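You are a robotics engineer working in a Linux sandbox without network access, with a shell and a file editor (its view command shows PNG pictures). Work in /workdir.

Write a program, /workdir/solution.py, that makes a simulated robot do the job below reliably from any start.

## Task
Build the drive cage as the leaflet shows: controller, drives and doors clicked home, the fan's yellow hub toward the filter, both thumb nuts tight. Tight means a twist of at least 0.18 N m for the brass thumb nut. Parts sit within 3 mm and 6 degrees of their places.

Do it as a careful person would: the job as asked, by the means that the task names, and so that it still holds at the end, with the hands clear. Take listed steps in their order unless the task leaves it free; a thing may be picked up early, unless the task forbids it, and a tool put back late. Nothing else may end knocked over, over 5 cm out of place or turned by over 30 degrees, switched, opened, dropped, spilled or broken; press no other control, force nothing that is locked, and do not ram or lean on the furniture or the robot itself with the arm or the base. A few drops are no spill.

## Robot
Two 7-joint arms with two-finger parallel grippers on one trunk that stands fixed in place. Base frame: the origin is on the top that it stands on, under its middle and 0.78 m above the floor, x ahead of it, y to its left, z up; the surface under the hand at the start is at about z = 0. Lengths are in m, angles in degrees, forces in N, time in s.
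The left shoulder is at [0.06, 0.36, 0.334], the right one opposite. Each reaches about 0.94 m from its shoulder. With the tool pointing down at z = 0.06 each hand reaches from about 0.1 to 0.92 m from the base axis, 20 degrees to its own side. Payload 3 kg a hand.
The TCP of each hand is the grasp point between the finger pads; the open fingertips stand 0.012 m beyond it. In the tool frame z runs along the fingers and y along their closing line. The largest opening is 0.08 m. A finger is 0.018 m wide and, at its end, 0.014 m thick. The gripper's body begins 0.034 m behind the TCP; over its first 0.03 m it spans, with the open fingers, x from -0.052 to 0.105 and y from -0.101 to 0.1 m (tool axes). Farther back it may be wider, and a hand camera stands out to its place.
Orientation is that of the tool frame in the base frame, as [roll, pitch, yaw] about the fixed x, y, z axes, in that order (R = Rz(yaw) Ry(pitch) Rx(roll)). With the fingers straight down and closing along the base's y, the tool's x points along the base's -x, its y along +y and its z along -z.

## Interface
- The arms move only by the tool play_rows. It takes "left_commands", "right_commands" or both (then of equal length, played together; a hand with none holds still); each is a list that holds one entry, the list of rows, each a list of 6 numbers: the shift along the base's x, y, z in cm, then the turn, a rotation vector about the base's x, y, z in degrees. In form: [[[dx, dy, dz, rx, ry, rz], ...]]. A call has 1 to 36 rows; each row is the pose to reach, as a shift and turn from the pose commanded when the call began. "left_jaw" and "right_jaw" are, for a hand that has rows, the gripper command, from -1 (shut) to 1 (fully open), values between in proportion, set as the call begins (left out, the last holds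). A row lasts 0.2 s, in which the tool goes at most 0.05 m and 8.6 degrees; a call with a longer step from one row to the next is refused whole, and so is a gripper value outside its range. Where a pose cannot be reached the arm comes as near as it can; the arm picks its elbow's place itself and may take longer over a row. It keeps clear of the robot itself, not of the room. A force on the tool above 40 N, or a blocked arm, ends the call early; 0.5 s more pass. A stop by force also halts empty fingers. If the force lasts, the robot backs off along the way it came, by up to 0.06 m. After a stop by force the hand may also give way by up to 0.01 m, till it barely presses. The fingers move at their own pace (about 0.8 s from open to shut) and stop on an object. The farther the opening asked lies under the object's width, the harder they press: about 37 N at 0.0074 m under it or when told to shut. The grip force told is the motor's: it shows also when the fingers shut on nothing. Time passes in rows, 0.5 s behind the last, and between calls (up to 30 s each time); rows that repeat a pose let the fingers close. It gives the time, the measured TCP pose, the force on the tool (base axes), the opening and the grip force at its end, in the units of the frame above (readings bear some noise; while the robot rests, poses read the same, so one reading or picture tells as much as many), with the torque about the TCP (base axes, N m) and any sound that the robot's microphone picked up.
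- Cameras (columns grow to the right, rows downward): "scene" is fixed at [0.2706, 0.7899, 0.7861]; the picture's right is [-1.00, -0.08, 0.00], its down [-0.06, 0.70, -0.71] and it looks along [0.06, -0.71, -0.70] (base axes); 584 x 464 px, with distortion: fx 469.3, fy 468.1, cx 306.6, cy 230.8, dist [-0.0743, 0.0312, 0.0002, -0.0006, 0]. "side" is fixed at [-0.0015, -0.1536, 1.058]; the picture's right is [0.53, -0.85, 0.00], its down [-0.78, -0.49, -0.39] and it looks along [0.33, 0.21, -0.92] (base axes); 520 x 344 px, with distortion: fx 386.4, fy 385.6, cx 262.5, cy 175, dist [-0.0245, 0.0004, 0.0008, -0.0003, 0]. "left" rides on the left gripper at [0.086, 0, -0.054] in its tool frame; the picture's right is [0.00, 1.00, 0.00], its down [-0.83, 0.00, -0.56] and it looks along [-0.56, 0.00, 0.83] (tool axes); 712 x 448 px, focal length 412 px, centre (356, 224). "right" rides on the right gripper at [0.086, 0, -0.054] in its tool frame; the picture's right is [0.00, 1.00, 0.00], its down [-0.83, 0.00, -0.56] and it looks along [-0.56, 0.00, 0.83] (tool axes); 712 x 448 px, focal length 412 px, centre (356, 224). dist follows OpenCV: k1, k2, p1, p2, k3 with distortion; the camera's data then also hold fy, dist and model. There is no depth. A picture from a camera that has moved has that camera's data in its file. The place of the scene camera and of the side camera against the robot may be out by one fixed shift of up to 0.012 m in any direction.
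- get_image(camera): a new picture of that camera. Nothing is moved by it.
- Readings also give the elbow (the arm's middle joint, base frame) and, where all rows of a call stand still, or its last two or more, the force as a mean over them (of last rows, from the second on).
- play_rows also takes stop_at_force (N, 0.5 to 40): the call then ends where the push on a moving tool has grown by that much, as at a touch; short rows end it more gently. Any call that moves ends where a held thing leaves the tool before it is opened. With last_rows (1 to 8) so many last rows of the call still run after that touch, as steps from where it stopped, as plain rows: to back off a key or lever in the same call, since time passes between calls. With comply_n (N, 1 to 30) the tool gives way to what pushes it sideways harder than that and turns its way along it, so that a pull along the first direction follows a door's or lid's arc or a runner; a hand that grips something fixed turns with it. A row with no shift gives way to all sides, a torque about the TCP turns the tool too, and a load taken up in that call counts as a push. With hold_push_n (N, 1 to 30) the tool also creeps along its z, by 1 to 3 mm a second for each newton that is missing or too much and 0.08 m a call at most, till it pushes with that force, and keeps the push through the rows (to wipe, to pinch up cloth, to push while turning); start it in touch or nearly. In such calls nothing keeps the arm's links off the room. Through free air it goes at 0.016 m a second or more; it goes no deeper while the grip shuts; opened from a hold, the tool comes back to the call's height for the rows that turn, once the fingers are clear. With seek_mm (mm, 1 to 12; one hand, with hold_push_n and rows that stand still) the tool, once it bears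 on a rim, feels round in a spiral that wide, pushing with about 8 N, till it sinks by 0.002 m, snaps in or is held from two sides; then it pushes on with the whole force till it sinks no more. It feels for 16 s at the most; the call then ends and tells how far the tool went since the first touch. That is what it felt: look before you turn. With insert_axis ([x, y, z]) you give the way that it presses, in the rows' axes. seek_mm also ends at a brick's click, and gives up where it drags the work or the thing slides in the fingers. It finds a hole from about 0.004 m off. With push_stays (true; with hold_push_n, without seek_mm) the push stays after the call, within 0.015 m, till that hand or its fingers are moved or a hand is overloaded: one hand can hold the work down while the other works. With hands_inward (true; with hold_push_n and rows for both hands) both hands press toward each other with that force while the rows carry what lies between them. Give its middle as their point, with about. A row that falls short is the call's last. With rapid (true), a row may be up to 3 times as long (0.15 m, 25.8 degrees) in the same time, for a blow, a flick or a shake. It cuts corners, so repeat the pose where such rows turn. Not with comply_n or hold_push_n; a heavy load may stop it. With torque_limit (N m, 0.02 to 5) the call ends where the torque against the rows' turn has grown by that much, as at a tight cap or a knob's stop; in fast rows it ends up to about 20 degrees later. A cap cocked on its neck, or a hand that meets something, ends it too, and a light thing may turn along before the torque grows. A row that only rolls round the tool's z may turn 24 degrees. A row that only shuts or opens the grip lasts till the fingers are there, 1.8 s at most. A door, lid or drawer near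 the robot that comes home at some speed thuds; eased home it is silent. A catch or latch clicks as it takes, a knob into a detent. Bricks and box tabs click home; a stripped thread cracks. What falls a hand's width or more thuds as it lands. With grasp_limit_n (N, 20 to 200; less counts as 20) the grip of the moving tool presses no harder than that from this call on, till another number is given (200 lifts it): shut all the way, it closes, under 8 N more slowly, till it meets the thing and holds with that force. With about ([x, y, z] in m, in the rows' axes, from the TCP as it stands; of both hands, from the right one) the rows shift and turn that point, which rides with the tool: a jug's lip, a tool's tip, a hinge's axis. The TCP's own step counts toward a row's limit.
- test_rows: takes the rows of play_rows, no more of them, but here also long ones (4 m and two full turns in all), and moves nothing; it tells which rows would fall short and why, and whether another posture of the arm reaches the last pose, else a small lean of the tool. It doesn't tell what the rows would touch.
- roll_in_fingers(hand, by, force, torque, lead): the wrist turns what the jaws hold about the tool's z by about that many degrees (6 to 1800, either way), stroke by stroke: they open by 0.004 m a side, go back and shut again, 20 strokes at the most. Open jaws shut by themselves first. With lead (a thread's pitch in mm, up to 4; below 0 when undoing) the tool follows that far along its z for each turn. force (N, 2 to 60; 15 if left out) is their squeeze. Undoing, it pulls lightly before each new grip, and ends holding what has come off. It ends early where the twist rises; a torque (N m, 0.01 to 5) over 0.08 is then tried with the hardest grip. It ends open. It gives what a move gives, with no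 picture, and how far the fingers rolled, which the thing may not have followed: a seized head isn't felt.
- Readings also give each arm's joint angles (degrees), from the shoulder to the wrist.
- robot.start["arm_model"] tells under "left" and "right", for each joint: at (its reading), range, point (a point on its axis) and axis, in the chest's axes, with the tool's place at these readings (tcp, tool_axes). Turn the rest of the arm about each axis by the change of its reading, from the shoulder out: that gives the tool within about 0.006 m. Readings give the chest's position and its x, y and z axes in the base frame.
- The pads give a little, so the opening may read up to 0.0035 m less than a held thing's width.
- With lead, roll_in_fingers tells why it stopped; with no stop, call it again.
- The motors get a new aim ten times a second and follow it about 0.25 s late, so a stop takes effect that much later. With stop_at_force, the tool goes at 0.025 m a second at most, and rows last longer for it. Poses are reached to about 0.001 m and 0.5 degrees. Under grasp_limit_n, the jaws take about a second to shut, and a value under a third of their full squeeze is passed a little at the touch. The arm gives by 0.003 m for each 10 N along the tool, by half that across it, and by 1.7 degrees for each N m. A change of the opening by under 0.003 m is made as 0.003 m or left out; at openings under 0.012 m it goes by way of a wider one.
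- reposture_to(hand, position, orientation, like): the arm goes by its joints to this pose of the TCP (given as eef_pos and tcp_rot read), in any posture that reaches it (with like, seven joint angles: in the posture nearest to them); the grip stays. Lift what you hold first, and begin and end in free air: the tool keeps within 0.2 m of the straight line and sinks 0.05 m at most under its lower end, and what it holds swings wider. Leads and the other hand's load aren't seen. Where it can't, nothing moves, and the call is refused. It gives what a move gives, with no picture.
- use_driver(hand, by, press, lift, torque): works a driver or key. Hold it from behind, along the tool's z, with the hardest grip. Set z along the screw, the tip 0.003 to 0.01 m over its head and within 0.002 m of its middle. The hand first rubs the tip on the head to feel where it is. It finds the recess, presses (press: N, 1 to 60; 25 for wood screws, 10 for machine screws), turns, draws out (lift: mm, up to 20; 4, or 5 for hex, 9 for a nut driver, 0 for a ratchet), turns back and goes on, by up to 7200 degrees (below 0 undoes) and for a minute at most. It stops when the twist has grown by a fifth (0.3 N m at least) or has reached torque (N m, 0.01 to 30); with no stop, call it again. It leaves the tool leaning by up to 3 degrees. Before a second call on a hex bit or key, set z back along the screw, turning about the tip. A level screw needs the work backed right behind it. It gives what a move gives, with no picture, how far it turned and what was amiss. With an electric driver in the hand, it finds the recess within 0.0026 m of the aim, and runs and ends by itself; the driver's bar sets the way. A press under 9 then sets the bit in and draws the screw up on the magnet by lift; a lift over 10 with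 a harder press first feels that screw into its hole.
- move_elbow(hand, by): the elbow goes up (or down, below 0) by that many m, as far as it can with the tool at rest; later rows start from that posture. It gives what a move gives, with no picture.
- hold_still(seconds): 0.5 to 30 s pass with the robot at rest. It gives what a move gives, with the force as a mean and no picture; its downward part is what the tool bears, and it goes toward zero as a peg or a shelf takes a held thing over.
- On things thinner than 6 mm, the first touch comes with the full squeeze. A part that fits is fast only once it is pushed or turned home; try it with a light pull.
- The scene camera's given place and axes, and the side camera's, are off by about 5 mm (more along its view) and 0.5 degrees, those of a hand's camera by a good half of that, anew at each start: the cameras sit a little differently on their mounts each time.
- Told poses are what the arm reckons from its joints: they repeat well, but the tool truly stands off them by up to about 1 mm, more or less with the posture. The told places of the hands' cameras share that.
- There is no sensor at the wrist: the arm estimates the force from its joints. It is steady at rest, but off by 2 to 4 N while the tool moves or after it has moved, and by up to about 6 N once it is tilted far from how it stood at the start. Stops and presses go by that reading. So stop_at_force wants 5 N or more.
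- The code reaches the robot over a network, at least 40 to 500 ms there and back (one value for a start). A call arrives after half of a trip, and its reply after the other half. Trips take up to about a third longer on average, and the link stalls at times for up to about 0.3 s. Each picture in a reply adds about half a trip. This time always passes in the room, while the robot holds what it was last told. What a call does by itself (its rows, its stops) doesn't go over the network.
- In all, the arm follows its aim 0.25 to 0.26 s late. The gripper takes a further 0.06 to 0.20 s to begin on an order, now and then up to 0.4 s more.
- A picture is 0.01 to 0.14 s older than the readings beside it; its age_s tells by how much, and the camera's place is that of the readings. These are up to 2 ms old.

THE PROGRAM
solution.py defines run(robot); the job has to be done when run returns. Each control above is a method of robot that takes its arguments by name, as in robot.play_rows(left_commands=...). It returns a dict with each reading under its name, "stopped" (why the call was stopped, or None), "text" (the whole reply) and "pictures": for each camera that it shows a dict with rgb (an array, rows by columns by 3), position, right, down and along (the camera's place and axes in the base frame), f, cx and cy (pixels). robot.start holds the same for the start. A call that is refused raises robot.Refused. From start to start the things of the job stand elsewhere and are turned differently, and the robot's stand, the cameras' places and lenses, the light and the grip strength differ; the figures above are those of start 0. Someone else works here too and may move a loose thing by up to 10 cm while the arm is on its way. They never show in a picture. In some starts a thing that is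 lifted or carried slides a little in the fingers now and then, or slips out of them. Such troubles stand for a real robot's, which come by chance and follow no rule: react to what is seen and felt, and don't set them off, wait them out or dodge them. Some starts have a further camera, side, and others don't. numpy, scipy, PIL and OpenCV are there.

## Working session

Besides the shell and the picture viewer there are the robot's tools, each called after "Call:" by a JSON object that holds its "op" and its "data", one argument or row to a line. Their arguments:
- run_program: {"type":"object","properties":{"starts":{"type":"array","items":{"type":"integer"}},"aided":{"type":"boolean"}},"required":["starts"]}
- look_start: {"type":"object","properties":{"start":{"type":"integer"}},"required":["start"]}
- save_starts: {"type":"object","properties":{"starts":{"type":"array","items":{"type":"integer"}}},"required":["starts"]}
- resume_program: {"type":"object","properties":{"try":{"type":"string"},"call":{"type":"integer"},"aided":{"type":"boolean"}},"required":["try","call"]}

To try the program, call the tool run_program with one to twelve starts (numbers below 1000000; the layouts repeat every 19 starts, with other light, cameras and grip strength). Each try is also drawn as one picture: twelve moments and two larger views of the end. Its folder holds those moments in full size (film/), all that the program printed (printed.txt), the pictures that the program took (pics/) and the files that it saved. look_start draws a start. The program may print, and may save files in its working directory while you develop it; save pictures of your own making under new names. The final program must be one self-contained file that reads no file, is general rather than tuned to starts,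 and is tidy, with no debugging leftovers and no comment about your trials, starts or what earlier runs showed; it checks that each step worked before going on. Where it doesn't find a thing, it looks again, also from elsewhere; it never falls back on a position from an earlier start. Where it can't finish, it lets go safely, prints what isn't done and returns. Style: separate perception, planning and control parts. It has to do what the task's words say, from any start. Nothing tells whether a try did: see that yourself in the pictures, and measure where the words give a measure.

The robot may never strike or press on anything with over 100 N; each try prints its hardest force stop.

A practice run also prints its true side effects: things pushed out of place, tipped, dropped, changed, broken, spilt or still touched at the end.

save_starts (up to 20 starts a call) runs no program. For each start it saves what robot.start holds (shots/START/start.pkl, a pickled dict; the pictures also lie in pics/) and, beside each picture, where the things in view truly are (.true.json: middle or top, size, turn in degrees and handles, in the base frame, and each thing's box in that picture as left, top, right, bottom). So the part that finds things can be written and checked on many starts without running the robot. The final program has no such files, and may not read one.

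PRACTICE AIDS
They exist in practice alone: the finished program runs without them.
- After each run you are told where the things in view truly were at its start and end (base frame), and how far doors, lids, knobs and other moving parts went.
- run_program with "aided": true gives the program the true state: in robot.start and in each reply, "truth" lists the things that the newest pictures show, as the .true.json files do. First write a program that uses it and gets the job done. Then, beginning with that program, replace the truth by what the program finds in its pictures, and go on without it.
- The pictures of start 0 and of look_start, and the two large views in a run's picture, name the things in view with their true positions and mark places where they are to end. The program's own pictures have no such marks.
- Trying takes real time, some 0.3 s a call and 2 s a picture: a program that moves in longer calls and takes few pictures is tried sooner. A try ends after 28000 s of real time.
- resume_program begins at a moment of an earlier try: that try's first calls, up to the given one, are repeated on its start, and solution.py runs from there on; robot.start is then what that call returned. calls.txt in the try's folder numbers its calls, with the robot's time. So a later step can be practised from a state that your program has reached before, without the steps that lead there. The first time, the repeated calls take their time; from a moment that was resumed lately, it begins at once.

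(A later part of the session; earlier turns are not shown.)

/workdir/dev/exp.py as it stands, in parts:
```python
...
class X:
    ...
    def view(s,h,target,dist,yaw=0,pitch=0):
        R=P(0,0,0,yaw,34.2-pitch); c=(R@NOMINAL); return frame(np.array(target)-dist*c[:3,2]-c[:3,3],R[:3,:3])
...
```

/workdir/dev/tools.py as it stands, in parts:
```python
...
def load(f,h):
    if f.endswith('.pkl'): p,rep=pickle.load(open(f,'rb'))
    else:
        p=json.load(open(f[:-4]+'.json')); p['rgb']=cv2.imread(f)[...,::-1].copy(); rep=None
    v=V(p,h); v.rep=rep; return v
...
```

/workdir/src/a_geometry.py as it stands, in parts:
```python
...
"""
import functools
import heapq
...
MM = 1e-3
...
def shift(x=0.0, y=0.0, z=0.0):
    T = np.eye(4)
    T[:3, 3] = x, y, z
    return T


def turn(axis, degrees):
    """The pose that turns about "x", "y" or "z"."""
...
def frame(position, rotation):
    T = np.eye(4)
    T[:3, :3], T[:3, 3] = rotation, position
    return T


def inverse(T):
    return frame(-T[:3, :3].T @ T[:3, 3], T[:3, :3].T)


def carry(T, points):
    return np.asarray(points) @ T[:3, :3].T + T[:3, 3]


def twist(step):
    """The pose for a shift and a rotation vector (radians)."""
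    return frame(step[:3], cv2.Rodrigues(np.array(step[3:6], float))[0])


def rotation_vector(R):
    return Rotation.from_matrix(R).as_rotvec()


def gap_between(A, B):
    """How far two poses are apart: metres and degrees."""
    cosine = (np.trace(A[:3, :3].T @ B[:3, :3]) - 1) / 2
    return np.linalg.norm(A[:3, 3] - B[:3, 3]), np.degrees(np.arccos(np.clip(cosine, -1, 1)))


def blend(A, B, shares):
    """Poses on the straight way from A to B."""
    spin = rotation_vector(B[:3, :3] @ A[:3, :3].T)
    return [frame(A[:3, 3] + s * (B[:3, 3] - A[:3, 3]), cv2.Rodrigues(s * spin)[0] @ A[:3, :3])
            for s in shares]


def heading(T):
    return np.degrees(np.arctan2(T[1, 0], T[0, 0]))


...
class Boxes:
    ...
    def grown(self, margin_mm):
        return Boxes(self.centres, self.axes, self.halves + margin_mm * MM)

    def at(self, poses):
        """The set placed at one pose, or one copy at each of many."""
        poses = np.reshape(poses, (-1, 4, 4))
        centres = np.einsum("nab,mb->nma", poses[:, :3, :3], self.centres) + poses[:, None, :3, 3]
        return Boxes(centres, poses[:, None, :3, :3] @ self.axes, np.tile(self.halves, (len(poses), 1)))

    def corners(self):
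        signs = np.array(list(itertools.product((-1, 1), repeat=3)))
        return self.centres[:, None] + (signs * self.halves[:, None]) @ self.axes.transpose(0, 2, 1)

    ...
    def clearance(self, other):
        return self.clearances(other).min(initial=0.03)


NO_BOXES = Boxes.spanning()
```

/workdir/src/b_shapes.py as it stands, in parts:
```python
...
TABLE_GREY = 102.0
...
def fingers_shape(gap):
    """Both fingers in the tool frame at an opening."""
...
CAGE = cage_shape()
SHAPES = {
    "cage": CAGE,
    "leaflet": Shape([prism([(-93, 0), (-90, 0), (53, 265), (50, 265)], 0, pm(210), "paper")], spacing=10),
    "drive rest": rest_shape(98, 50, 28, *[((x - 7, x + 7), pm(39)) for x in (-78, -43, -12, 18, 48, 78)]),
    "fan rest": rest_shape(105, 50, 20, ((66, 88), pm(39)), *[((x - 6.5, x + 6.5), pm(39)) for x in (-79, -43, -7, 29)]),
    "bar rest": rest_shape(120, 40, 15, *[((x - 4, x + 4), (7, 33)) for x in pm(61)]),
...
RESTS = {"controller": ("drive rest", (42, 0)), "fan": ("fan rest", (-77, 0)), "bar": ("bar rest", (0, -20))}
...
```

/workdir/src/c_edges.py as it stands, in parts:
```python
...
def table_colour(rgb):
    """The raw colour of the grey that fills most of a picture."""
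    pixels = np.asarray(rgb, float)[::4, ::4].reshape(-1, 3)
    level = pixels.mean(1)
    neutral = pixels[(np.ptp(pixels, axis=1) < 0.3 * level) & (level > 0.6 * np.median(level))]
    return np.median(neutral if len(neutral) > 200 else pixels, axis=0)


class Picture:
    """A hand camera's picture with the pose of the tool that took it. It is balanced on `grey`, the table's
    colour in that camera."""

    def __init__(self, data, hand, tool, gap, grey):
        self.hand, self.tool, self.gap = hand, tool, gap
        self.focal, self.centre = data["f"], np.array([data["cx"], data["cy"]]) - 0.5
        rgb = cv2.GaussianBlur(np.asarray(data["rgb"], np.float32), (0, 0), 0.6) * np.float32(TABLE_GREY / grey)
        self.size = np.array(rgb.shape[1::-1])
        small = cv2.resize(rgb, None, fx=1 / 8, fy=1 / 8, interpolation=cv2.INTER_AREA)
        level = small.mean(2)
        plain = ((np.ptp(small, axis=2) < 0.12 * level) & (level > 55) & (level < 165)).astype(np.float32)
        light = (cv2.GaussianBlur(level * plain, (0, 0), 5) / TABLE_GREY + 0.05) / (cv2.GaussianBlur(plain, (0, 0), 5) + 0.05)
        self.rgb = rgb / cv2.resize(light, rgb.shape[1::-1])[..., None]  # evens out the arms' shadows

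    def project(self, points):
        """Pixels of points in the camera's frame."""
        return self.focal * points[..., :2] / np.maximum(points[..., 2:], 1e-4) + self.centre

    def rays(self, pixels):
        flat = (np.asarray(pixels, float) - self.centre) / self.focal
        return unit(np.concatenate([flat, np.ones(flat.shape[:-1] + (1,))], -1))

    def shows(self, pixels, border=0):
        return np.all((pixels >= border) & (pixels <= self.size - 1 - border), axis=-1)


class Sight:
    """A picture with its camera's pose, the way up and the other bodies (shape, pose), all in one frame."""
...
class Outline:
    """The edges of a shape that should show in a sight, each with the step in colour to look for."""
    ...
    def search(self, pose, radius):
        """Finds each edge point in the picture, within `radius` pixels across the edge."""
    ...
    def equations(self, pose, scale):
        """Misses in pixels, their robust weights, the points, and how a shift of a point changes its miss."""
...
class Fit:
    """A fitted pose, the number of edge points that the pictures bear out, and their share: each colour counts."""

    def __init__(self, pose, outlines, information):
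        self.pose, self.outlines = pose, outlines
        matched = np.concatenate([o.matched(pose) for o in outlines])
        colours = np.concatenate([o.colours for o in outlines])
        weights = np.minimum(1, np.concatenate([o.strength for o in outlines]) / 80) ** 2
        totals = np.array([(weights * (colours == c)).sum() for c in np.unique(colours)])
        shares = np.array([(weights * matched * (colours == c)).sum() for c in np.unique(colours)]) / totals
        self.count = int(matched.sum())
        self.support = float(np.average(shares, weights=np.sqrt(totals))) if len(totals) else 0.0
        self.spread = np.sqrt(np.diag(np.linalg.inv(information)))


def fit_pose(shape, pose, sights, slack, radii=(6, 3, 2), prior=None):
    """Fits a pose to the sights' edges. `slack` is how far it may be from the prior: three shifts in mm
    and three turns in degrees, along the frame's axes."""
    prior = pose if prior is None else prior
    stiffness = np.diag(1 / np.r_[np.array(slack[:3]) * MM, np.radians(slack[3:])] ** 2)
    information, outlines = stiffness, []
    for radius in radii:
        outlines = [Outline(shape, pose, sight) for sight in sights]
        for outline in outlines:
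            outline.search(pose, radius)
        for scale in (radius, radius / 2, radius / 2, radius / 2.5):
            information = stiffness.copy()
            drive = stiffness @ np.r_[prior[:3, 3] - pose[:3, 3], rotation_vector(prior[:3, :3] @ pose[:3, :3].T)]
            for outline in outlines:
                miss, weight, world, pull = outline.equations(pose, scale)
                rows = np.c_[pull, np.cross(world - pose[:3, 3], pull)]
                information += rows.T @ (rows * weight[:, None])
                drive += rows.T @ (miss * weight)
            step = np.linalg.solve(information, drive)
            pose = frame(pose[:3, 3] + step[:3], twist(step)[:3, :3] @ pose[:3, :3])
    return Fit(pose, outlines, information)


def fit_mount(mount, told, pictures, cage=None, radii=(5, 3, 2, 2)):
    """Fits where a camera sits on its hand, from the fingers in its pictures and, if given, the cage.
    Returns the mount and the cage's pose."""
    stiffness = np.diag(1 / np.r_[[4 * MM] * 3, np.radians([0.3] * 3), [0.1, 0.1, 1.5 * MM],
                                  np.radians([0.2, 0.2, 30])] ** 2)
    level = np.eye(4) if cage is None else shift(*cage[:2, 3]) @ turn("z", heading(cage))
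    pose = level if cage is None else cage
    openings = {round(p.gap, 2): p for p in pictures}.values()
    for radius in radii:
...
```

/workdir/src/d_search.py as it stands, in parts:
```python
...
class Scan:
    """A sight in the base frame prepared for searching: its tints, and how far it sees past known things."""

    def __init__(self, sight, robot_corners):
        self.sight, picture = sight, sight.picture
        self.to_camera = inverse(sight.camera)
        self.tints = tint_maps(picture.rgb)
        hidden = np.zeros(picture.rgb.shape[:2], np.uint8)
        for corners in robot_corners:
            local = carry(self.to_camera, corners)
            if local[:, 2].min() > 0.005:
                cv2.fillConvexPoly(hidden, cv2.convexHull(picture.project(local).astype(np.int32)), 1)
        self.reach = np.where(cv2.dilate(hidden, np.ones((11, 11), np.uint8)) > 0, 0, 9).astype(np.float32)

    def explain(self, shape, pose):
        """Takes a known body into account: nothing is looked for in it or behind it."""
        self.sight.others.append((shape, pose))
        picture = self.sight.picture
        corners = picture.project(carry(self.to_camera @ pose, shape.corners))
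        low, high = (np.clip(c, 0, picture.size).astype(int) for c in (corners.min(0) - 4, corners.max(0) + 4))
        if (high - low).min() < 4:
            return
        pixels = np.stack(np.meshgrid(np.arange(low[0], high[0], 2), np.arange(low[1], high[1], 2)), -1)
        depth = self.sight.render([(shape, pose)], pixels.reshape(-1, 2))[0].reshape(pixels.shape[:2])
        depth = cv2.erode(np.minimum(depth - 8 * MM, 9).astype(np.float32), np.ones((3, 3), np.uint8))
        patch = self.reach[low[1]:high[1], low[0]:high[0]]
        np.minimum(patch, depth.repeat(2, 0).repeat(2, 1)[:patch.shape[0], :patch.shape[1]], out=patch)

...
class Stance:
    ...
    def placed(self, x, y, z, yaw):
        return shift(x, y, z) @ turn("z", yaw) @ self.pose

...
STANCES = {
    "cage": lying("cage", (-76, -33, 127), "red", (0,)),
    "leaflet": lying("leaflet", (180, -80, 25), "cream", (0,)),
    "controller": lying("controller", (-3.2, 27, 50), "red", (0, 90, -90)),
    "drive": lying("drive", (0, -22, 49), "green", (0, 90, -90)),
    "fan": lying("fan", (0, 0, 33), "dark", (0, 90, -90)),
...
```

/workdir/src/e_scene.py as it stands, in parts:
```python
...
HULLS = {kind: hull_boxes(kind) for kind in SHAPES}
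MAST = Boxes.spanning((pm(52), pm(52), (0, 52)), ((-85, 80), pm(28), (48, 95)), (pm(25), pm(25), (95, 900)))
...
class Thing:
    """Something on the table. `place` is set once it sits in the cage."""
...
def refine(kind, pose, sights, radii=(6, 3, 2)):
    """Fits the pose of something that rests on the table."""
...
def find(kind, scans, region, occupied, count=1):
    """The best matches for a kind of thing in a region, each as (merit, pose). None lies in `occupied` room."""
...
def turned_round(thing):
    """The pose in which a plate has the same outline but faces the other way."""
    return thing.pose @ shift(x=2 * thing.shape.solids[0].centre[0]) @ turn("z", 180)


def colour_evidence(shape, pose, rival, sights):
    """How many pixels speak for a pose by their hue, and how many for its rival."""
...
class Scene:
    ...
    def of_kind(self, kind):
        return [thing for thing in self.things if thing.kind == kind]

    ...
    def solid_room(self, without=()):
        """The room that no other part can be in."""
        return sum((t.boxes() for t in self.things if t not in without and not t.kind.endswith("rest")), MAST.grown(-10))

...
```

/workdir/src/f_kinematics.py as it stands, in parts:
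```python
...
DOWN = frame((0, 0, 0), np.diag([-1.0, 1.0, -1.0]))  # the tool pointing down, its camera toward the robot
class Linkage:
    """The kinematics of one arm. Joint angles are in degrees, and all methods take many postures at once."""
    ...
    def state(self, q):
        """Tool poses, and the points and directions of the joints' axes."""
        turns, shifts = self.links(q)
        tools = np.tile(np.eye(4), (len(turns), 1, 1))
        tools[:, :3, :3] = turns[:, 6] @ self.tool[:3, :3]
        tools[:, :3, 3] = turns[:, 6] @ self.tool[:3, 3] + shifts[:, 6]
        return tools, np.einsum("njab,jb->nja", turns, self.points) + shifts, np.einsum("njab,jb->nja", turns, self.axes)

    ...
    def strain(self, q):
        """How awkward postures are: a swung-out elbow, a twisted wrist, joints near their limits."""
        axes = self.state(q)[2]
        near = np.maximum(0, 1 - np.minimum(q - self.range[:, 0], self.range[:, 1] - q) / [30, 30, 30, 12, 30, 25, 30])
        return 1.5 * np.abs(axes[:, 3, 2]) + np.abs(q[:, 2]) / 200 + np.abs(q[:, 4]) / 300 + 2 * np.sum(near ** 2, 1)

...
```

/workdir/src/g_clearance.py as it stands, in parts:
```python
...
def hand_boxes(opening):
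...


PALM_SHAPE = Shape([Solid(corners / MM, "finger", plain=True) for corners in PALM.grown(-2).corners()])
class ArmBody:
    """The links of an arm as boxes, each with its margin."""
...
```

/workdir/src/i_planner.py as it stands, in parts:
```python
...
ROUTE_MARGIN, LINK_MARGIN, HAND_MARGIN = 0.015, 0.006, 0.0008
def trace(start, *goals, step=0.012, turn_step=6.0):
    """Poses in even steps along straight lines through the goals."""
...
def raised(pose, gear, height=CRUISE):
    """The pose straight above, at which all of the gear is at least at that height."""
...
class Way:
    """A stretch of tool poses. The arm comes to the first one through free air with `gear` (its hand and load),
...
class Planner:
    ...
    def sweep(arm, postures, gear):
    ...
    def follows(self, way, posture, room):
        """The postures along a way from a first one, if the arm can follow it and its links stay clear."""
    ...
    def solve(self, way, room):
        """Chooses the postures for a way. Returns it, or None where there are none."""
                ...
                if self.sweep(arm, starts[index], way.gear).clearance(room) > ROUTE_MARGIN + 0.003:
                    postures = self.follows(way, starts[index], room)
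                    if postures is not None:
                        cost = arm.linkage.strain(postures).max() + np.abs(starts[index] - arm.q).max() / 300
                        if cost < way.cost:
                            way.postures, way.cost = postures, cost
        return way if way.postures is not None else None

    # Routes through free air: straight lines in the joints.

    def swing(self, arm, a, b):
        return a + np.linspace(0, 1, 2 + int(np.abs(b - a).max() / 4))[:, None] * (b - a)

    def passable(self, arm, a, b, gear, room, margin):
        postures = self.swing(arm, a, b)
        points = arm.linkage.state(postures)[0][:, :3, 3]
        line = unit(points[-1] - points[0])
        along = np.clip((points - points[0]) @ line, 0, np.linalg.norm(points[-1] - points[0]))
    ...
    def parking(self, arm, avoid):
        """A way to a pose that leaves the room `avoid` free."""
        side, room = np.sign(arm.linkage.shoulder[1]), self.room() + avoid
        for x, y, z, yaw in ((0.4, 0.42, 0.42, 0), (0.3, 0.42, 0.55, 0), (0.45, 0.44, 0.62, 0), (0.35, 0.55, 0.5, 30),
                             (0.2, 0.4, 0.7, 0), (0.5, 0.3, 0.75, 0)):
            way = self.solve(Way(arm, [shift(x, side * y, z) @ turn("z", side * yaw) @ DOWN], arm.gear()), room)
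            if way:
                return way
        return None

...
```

```bash
cd /workdir && python3 - <<'E'
s=open('src/c_edges.py').read()
a=s.index('class Picture:'); b=s.index('    def project(')
s=s[:a]+'''class Picture:
    """A hand camera's picture, with the pose and opening of the hand that took it. `hands` are the bodies
    (shape, pose) of both hands at that time, and `robot` the corners of all boxes of the robot that hide the view."""

    def __init__(self, data, hand, tool, gap, hands=(), robot=()):
        self.hand, self.tool, self.gap, self.hands, self.robot = hand, tool, gap, list(hands), list(robot)
        self.focal, self.centre = data["f"], np.array([data["cx"], data["cy"]]) - 0.5
        self.rgb = cv2.GaussianBlur(np.asarray(data["rgb"], np.float32), (0, 0), 0.6)
        self.size = np.array(self.rgb.shape[1::-1])

    def balance(self, grey):
        """Makes `grey`, the table's colour in this camera, show as TABLE_GREY, and evens out the arms' shadows."""
        rgb = self.rgb * np.float32(TABLE_GREY / grey)
        small = cv2.resize(rgb, None, fx=1 / 8, fy=1 / 8, interpolation=cv2.INTER_AREA)
        level = small.mean(2)
        plain = ((np.ptp(small, axis=2) < 0.12 * level) & (level > 55) & (level < 165)).astype(np.float32)
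        light, share = (cv2.GaussianBlur(w, (0, 0), 5) + 0.05 for w in (plain * level / TABLE_GREY, plain))
        self.rgb = rgb / cv2.resize(light / share, rgb.shape[1::-1])[..., None]

'''+s[b:]
s=s.replace('''def fit_pose(shape, pose, sights, slack, radii=(6, 3, 2), prior=None):
    """Fits a pose to the sights' edges. `slack` is how far it may be from the prior: three shifts in mm
    and three turns in degrees, along the frame's axes."""
    prior = pose if prior is None else prior
    stiffness = np.diag(1 / np.r_[np.array(slack[:3]) * MM, np.radians(slack[3:])] ** 2)
''','''def fit_pose(shape, pose, sights, slack, radii=(6, 3, 2), axes=np.eye(3)):
    """Fits a pose to the sights' edges. `slack` is how far it may be off: three shifts in mm and three turns
    in degrees, along `axes`."""
    prior, both = pose, np.kron(np.eye(2), axes)
    stiffness = both @ np.diag(1 / np.r_[np.array(slack[:3]) * MM, np.radians(slack[3:])] ** 2) @ both.T
''')
s=s.replace('''    def __init__(self, pose, outlines, information):''','''    def __init__(self, pose, outlines):''').replace('''        self.spread = np.sqrt(np.diag(np.linalg.inv(information)))
''','').replace('return Fit(pose, outlines, information)','return Fit(pose, outlines)').replace('    information, outlines = stiffness, []\n','    outlines = []\n')
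a=s.index('def fit_mount')
s=s[:a]+'''def fit_mount(mount, told, fingers, sights=(), cage=np.eye(4), radii=(5, 3, 2, 2)):
    """Fits where a camera sits on its hand, from a picture of the fingers and from sights of the cage.
    Returns the mount and the cage's pose."""
    stiffness = np.diag(1 / np.r_[[4 * MM] * 3, np.radians([0.4] * 3), [0.1, 0.1, 1.0 * MM],
                                  np.radians([0.15, 0.15, 30])] ** 2)
    level = shift(*cage[:2, 3]) @ turn("z", heading(cage))
    for radius in radii:
        own = Outline(fingers_shape(fingers.gap), np.eye(4), Sight(fingers, mount, up=(0, 0, -1)))
        views = [Outline(CAGE, cage, Sight(s.picture, s.picture.tool @ mount, s.others)) for s in sights]
        for outline in [own] + views:
            outline.search(np.eye(4) if outline is own else cage, radius)
        for scale in (radius, radius / 2, radius / 2, radius / 2.5):
            information = stiffness.copy()
            drive = stiffness @ np.concatenate([
                np.r_[a[:3, 3] - b[:3, 3], rotation_vector(a[:3, :3] @ b[:3, :3].T)]
                for a, b in ((told, mount), (level, cage))])
            for outline in [own] + views:
                on_cage = outline is not own
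                tool = outline.sight.picture.tool if on_cage else np.eye(4)
                outline.sight.camera = tool @ mount
                miss, weight, world, pull = outline.equations(cage if on_cage else np.eye(4), scale)
                lever = np.cross(world - outline.sight.camera[:3, 3], pull)
                rows = np.c_[-pull @ tool[:3, :3], -lever @ tool[:3, :3],
                             on_cage * np.c_[pull, np.cross(world - cage[:3, 3], pull)]]
                weight = weight * (0.03 if on_cage else 1.0)  # the arm's own errors enter the cage's views
                information += rows.T @ (rows * weight[:, None])
                drive += rows.T @ (miss * weight)
            step = np.linalg.solve(information, drive)
            mount, cage = (frame(T[:3, 3] + s[:3], twist(s)[:3, :3] @ T[:3, :3])
                           for T, s in ((mount, step[:6]), (cage, step[6:])))
    return mount, cage
'''
open('src/c_edges.py','w').write(s)
s=open('src/d_search.py').read()
s=s.replace('def __init__(self, sight, robot_corners):','def __init__(self, sight):').replace('for corners in robot_corners:','for corners in picture.robot:')
s=s.replace('''        self.sight.others.append((shape, pose))
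''','')
open('src/d_search.py','w').write(s)
E
cat > src/e_view.py <<'E'


class Vision:
    """Keeps the scene up to date from pictures."""

    def __init__(self, scene):
        self.scene = scene
        self.mounts, self.told, self.greys, self.fingers = {}, {}, {}, {}

    def sight(self, picture, without=()):
        bodies = [(thing.shape, thing.pose) for thing in self.scene.things if thing not in without]
        return Sight(picture, picture.tool @ self.mounts[picture.hand], bodies + picture.hands)

    def scans(self, pictures, without=()):
        scans = [Scan(self.sight(picture, without)) for picture in pictures]
        for thing in self.scene.things:
            if thing not in without:
                self.explain(scans, thing)
        return scans

    @staticmethod
    def explain(scans, thing):
        if not thing.kind.endswith("rest"):
            for scan in scans:
                scan.explain(thing.shape, thing.pose)

    def learn_camera(self, hand, told, pictures):
        """Takes a camera's colour cast from raw pictures of the table, and its place on the hand from the fingers,
        which alone stay sharp in the mean of the pictures."""
        self.greys[hand] = np.median([table_colour(picture.rgb) for picture in pictures], axis=0)
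        for picture in pictures:
            picture.balance(self.greys[hand])
        self.told[hand], self.fingers[hand] = told, copy.copy(pictures[0])
        self.fingers[hand].rgb = np.mean([picture.rgb for picture in pictures], axis=0)
        self.mounts[hand] = fit_mount(told, told, self.fingers[hand], radii=(26, 18, 10, 6, 3, 2))[0]

    def calibrate(self, pictures):
        """Refines the cameras' places and the cage's from pictures of the cage from different sides."""
        cage, poses = self.scene.cage, []
        for hand in self.mounts:
            sights = [self.sight(picture, [cage]) for picture in pictures if picture.hand == hand]
            self.mounts[hand], pose = fit_mount(self.mounts[hand], self.told[hand], self.fingers[hand], sights, cage.pose,
                                                (6, 4, 3, 2, 2))
            log("mount", hand, inverse(self.told[hand]) @ self.mounts[hand], "cage", pose)  #D
            poses.append(pose)
        cage.pose = blend(*poses, [0.5])[0]

    def discover(self, scans, kind, count, region=None):
        """Adds up to `count` things of a kind to the scene; returns them."""
        found = []
        while len(found) < count:
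            matches = find(kind, scans, region or self.scene.extent, self.scene.solid_room(), count - len(found))
            for merit, pose in matches:
                if merit > 0.7 * matches[0][0]:
                    found.append(Thing(kind, pose, merit))
                    self.scene.things.append(found[-1])
                    self.explain(scans, found[-1])
                    for scan in scans:
                        scan.sight.others.append((found[-1].shape, pose))
            if not matches:
                break
        return found

    def find_rests(self, pictures):
        """Adds the rests that the parts stand on."""
        for kind, (name, (x, y)) in RESTS.items():
            if self.of_use(kind) and not self.scene.of_kind(name):
                pose, sights = self.scene.of_kind(kind)[0].pose, [self.sight(picture) for picture in pictures]
                fit = max((refine(name, shift(*pose[:2, 3]) @ turn("z", heading(pose) + flip) @ shift(x * MM, y * MM), sights)
                           for flip in (0, 180)), key=lambda f: f.support)
                if fit.support > 0.4:
                    self.scene.things.append(Thing(name, fit.pose, fit.support))

    def of_use(self, kind):
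        return any(thing.place is None for thing in self.scene.of_kind(kind))

    def track(self, thing, pictures, reach=0.05):
        """Finds a loose thing again in close pictures, within `reach` of where it was. Returns whether it did."""
        sights = [self.sight(picture, [thing]) for picture in pictures]
        fit = refine(thing.kind, thing.pose, sights, (12, 6, 3, 2))
        if fit.support < 0.8:
            region = [(c - reach - thing.shape.radius, c + reach + thing.shape.radius) for c in thing.pose[:2, 3]]
            for _, pose in find(thing.kind, self.scans(pictures, [thing]), region, self.scene.solid_room([thing])):
                fit = max(fit, refine(thing.kind, pose, sights), key=lambda f: f.support)
        fit = self.seated(thing.kind, fit, sights)
        log("track", thing.kind, fit.support, fit.count, inverse(thing.pose) @ fit.pose)  #D
        if fit.support < 0.55 or fit.count < 0.06 * len(thing.shape.points):
            return False
        thing.pose = fit.pose
        return True

    @staticmethod
    def seated(kind, fit, sights):
        """The fit with the part in exactly one of its stances on the table or a rest, if it nearly is."""
        for stance, base in itertools.product(STANCES[kind], (0.0, 0.008, 0.015)):
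            level = fit.pose @ inverse(stance.pose)
            if level[2, 2] > np.cos(np.radians(5)) and abs(fit.pose[2, 3] - stance.pose[2, 3] - base) < 2.5 * MM:
                pose = stance.placed(*fit.pose[:2, 3], base, heading(level))
                exact = fit_pose(SHAPES[kind], pose, sights, (4, 4, 0.15, 0.4, 0.4, 4), (4, 2, 2))
                if exact.support > fit.support - 0.08:
                    return exact
        return fit

    def faces_right_way(self, thing, pictures):
        """Settles which way a plate faces. Returns False where the pictures don't tell."""
        rival = turned_round(thing)
        pro, contra = colour_evidence(thing.shape, thing.pose, rival, [self.sight(p, [thing]) for p in pictures])
        log("facing", thing.kind, pro, contra)  #D
        if max(pro, contra) < 25 + 2.5 * min(pro, contra):
            return False
        if contra > pro:
            thing.pose = rival
        return True

    def anchored(self, picture, without=()):
        """A sight whose camera pose is corrected by where the cage shows in it."""
        cage = self.scene.cage
        fit = fit_pose(CAGE, cage.pose, [self.sight(picture, [cage])], (0.6, 0.6, 0.6, 0.12, 0.12, 0.12), (4, 2))
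        sight = self.sight(picture, without)
        if fit.count > 40:
            sight.camera = cage.pose @ inverse(fit.pose) @ sight.camera
        log(" anchor", picture.hand, fit.support, fit.count, inverse(cage.pose) @ fit.pose)  #D
        return sight

    @staticmethod
    def held_pose(thing, tool, sights):
        """The fit of a held part, which may have slid or turned between the pads."""
        slack, axes = (5, 0.7, 5, 0.8, 8, 0.8), tool[:3, :3]
        fit = fit_pose(thing.shape, thing.pose, sights, slack, (10, 5, 3, 2), axes)
        for dx, dz, angle in itertools.product((0, -8, 8), (0, 8, 16), (0, -12, 12)):
            if fit.support > 0.75:
                break
            guess = tool @ shift(dx * MM, 0, dz * MM) @ turn("y", angle) @ inverse(tool) @ thing.pose
            other = fit_pose(thing.shape, guess, sights, slack, (20, 10, 5, 3, 2), axes)
            if other.support > fit.support + 0.05 and other.count > 0.5 * fit.count:
                fit = other
        return fit
E
cat > src/j_motion.py <<'E'


# ======================================================================================
# Control
# ======================================================================================

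class Trouble(Exception):
    """A step didn't go as planned."""


def nearest_rotation(matrix):
    left, _, right = np.linalg.svd(np.asarray(matrix, float))
    return left @ right


def camera_axes(data):
    return nearest_rotation(np.c_[data["right"], data["down"], data["along"]])


class Arm:
    """The state of one arm. `aim` is the commanded pose and `tool` the measured one."""

    def __init__(self, hand, start):
        self.hand, self.load, self.grasp = hand, None, None
        chest = frame(start["chest position"], nearest_rotation(np.transpose(start["chest axes"])))
        self.linkage = Linkage(start["arm_model"][hand], chest)
        self.body = ArmBody(self.linkage)
        self.side = np.sign(self.linkage.shoulder[1])
        self.home = shift(0.4, 0.42 * self.side, 0.42) @ DOWN
        self.read(start)
        self.aim = self.tool
        self.mount = inverse(self.tool) @ frame(start["pictures"][hand]["position"], camera_axes(start["pictures"][hand]))

    def read(self, reply):
        def value(name):
            return np.array(reply[f"{self.hand}_{name}"], float)

        self.q, self.gap, self.force = value("joint angles"), float(value("finger_gap")), value("force")
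        self.tool = frame(value("eef_pos"), Rotation.from_euler("xyz", value("tcp_rot"), degrees=True).as_matrix())
        if self.load:
            self.load.pose = self.tool @ inverse(self.grasp.hold)

    def gear(self):
        """The hand and what it holds, in the tool frame."""
        held = HULLS[self.load.kind].at(inverse(self.grasp.hold)) if self.load else NO_BOXES
        return hand_boxes(self.gap) + held

    def boxes(self):
        return self.body.boxes(self.q) + self.gear().at(self.tool)

    def grips(self, width):
        return width - 0.0038 < self.gap < width + 0.002


class Motion:
    """Moves the arms and takes their pictures."""

    def __init__(self, robot, arms, planner):
        self.robot, self.arms, self.planner = robot, arms, planner
        self.clicks = 0

    def call(self, control, **arguments):
        reply = getattr(self.robot, control)(**arguments)
        for arm in self.arms:
            arm.read(reply)
        self.clicks += any(sound in str(reply.get("heard")) for sound in ("snap", "click"))
        log_reply(control, reply)  #D
        return reply

    def snap(self, arm):
        data = self.robot.get_image(camera=arm.hand)["pictures"][arm.hand]
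        other = self.planner.partner(arm)
        tool = frame(arm.tool[:3, 3], camera_axes(data) @ arm.mount[:3, :3].T)
        fingers = fingers_shape(arm.gap)
        around = MAST + arm.body.base + other.body.base + arm.body.boxes(arm.q, slice(3)) + other.boxes()
        picture = Picture(data, arm.hand, tool, arm.gap,
                          [(fingers, tool), (fingers_shape(other.gap), other.tool), (PALM_SHAPE, other.tool)],
                          [carry(tool, solid.corners) for solid in fingers.solids] + list(around.corners()))
        log_picture(data, picture, self)  #D
        return picture

    def move(self, arm, *goals, step=0.04, guard=None, opening=None):
        """Moves in straight lines through the goals. With `guard` it stops where the force has grown by so many
        newtons, and returns whether it got there."""
        poses = trace(arm.aim, *goals, step=step, turn_step=min(8.0, 400 * step))
        while poses:
            start, batch, poses = arm.aim, poses[:35], poses[35:]
            rows = [np.r_[(p[:3, 3] - start[:3, 3]) * 100, np.degrees(rotation_vector(p[:3, :3] @ start[:3, :3].T))].tolist()
                    for p in batch + batch[-1:]]
            arguments = {f"{arm.hand}_commands": [rows]}
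            if guard:
                arguments["stop_at_force"] = guard
            if opening is not None:
                arguments[f"{arm.hand}_jaw"] = float(np.clip(opening / 0.04 - 1, -1, 1))
            stopped = self.call("play_rows", **arguments)["stopped"]
            arm.aim = batch[-1]
            if stopped:
                self.stopped_on(arm, trace(start, *batch, step=0.2 * MM), stopped)
                if guard and "force" in stopped and "as was asked" in stopped:
                    return False
                raise Trouble(f"the {arm.hand} arm was stopped: {stopped}")
        distance, angle = gap_between(arm.aim, arm.tool)
        if not guard and (distance > 0.004 or angle > 2.5):
            arm.aim = arm.tool
            raise Trouble(f"the {arm.hand} arm fell short")
        return True

    @staticmethod
    def stopped_on(arm, line, why):
        """After a stop the commanded pose is the measured one, or the nearest to it on the line."""
        nearest = min(line, key=lambda pose: np.linalg.norm(pose[:3, 3] - arm.tool[:3, 3]))
        arm.aim = nearest if "row's line" in why else arm.tool

    def settle(self, arm, goal):
        """Brings the measured pose to the goal more exactly than the arm follows by itself."""
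        self.move(arm, goal @ inverse(arm.tool) @ arm.aim, step=0.012)
        for _ in range(3):
            distance, angle = gap_between(goal, arm.tool)
            log(" settle", inverse(goal) @ arm.tool)  #D
            if distance < 0.25 * MM and angle < 0.2:
                break
            self.move(arm, goal @ inverse(arm.tool) @ arm.aim)

    def set_fingers(self, arm, opening):
        if abs(opening - arm.gap) > MM:
            self.move(arm, arm.aim, opening=opening)

    def swing(self, arm, posture, pose):
        """Goes by the joints to a pose. Returns False if the robot refuses."""
        try:
            reply = self.call("reposture_to", hand=arm.hand, position=pose[:3, 3].tolist(), like=posture.tolist(),
                              orientation=Rotation.from_matrix(pose[:3, :3]).as_euler("xyz", degrees=True).tolist())
        except self.robot.Refused:
            log("refused", arm.hand, arm.q, posture)  #D
            return False
        log(" swing", arm.hand, np.abs(arm.q - posture).max())  #D
        distance, angle = gap_between(pose, arm.tool)
        arm.aim = pose
        if reply["stopped"] or distance > 0.004 or angle > 2.5:
            arm.aim = arm.tool
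            raise Trouble(f"the {arm.hand} arm didn't get there: {reply['stopped']}")
        return True

    def reach(self, way, may_disturb=True):
        """Brings an arm to the start of a way. The other arm stands aside where it is too near."""
        arm, planner = way.arm, self.planner
        partner, room, banned = planner.partner(arm), planner.room([arm.load]), []
        needed = planner.sweep(arm, way.postures, way.gear)
        for _ in range(6):
            around = room if may_disturb else room + partner.boxes().grown(15)
            near = planner.shortcut(way, around)
            route = [] if near is not None else planner.route(arm, way.postures[0], arm.gear(), around, banned)
            if route is None:
                break
            postures = near if near is not None else np.vstack(
                [planner.swing(arm, a, b) for a, b in zip([arm.q] + route, route)])
            if may_disturb and not self.stand_aside(partner, needed + planner.sweep(arm, postures, arm.gear()), banned):
                may_disturb = False
                if not self.stand_aside(partner, needed):
                    break
            elif near is not None:
                self.move(arm, way.poses[0])
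                return
            elif self.swing(arm, route[0], way.poses[0] if len(route) == 1 else arm.linkage.state(route[0])[0][0]):
                if len(route) == 1:
                    return
                banned = []
            else:
                banned.append(route[0])
        raise Trouble(f"there is no free way for the {arm.hand} arm")

    def stand_aside(self, arm, needed, wide=False):
        """Moves an arm out of the room that the other one needs. Returns False if it can't."""
        margin = 90 if wide else 25
        if needed.clearance(arm.boxes().grown(margin)) > 0:
            return True
        way = self.planner.parking(arm, (needed + self.planner.partner(arm).boxes()).grown(margin))
        if way:
            self.reach(way, may_disturb=False)
        return way is not None

    def rise(self, arm):
        """Takes a hand up into free air by the first of some straight ways that is clear."""
        room = self.planner.room([arm.load])
        for back in (0.0, 0.04, 0.1):
            away = arm.aim @ shift(z=-back)
            poses = [away, raised(away, arm.gear())]
            hands = hand_boxes(arm.gap).at(trace(arm.aim, *poses))
            if hands.clearance(room) > min(0.0, hand_boxes(arm.gap).at(arm.aim).clearance(room)) - MM:
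                break
        else:
            poses = [raised(arm.aim, arm.gear())]
        self.move(arm, blend(arm.aim, poses[0], [1])[0], *poses[1:], step=0.02)
E
python3 - <<'E'
s=open('/workdir/src/i_planner.py').read()
s=s.replace('''    # Routes through free air: straight lines in the joints.
''','''    def shortcut(self, way, room):
        """The postures of a short straight move to the start of a way, where that does as well as a route."""
        arm = way.arm
        distance, angle = gap_between(arm.aim, way.poses[0])
        if distance > 0.2 or angle > 45:
            return None
        postures = self.follows(Way(arm, [arm.aim, way.poses[0]], way.gear), arm.q, room)
        onward = None if postures is None else self.follows(way, postures[-1], room)
        if (onward is None or arm.linkage.strain(onward).max() > way.cost + 0.3
                or arm.gear().at(trace(arm.aim, way.poses[0])).clearance(room) < min(
                    ROUTE_MARGIN, arm.gear().at(arm.aim).clearance(room) - MM)):
            return None
        return np.vstack([postures, onward])

    # Routes through free air: straight lines in the joints.
''')
s=s.replace("np.sign(arm.linkage.shoulder[1])","arm.side").replace("side, room = arm.side, self.room() + avoid","room = self.room([arm.load]) + avoid").replace("side * y, z) @ turn(\"z\", side * yaw)","arm.side * y, z) @ turn(\"z\", arm.side * yaw)")
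open('/workdir/src/i_planner.py','w').write(s)
E
sed -i 's/^import functools$/import copy\nimport functools/' src/a_geometry.py
```

```text
(no output)
```

```bash
cd /workdir && wc -l src/*.py dev/*.py && ls runs | tail -20
```

```text
   221 src/a_geometry.py
   105 src/b_shapes.py
   226 src/c_edges.py
   197 src/d_search.py
   136 src/e_scene.py
   137 src/e_view.py
   107 src/f_kinematics.py
    54 src/g_clearance.py
    69 src/h_grasps.py
   269 src/i_planner.py
   193 src/j_motion.py
    48 dev/ba.py
    43 dev/base.py
     7 dev/build.py
    48 dev/exp.py
   108 dev/lib.py
    16 dev/mont.py
    38 dev/tools.py
     8 dev/truth.py
  2030 total
002_start0
003_start0
004_start0
005_start0
006_start0
007_start0
008_start0
009_start0
010_start0
011_start0
012_start0
013_start0
013_start1
013_start2
013_start3
013_start4
013_start5
013_start6
014_start0
015_start0
```

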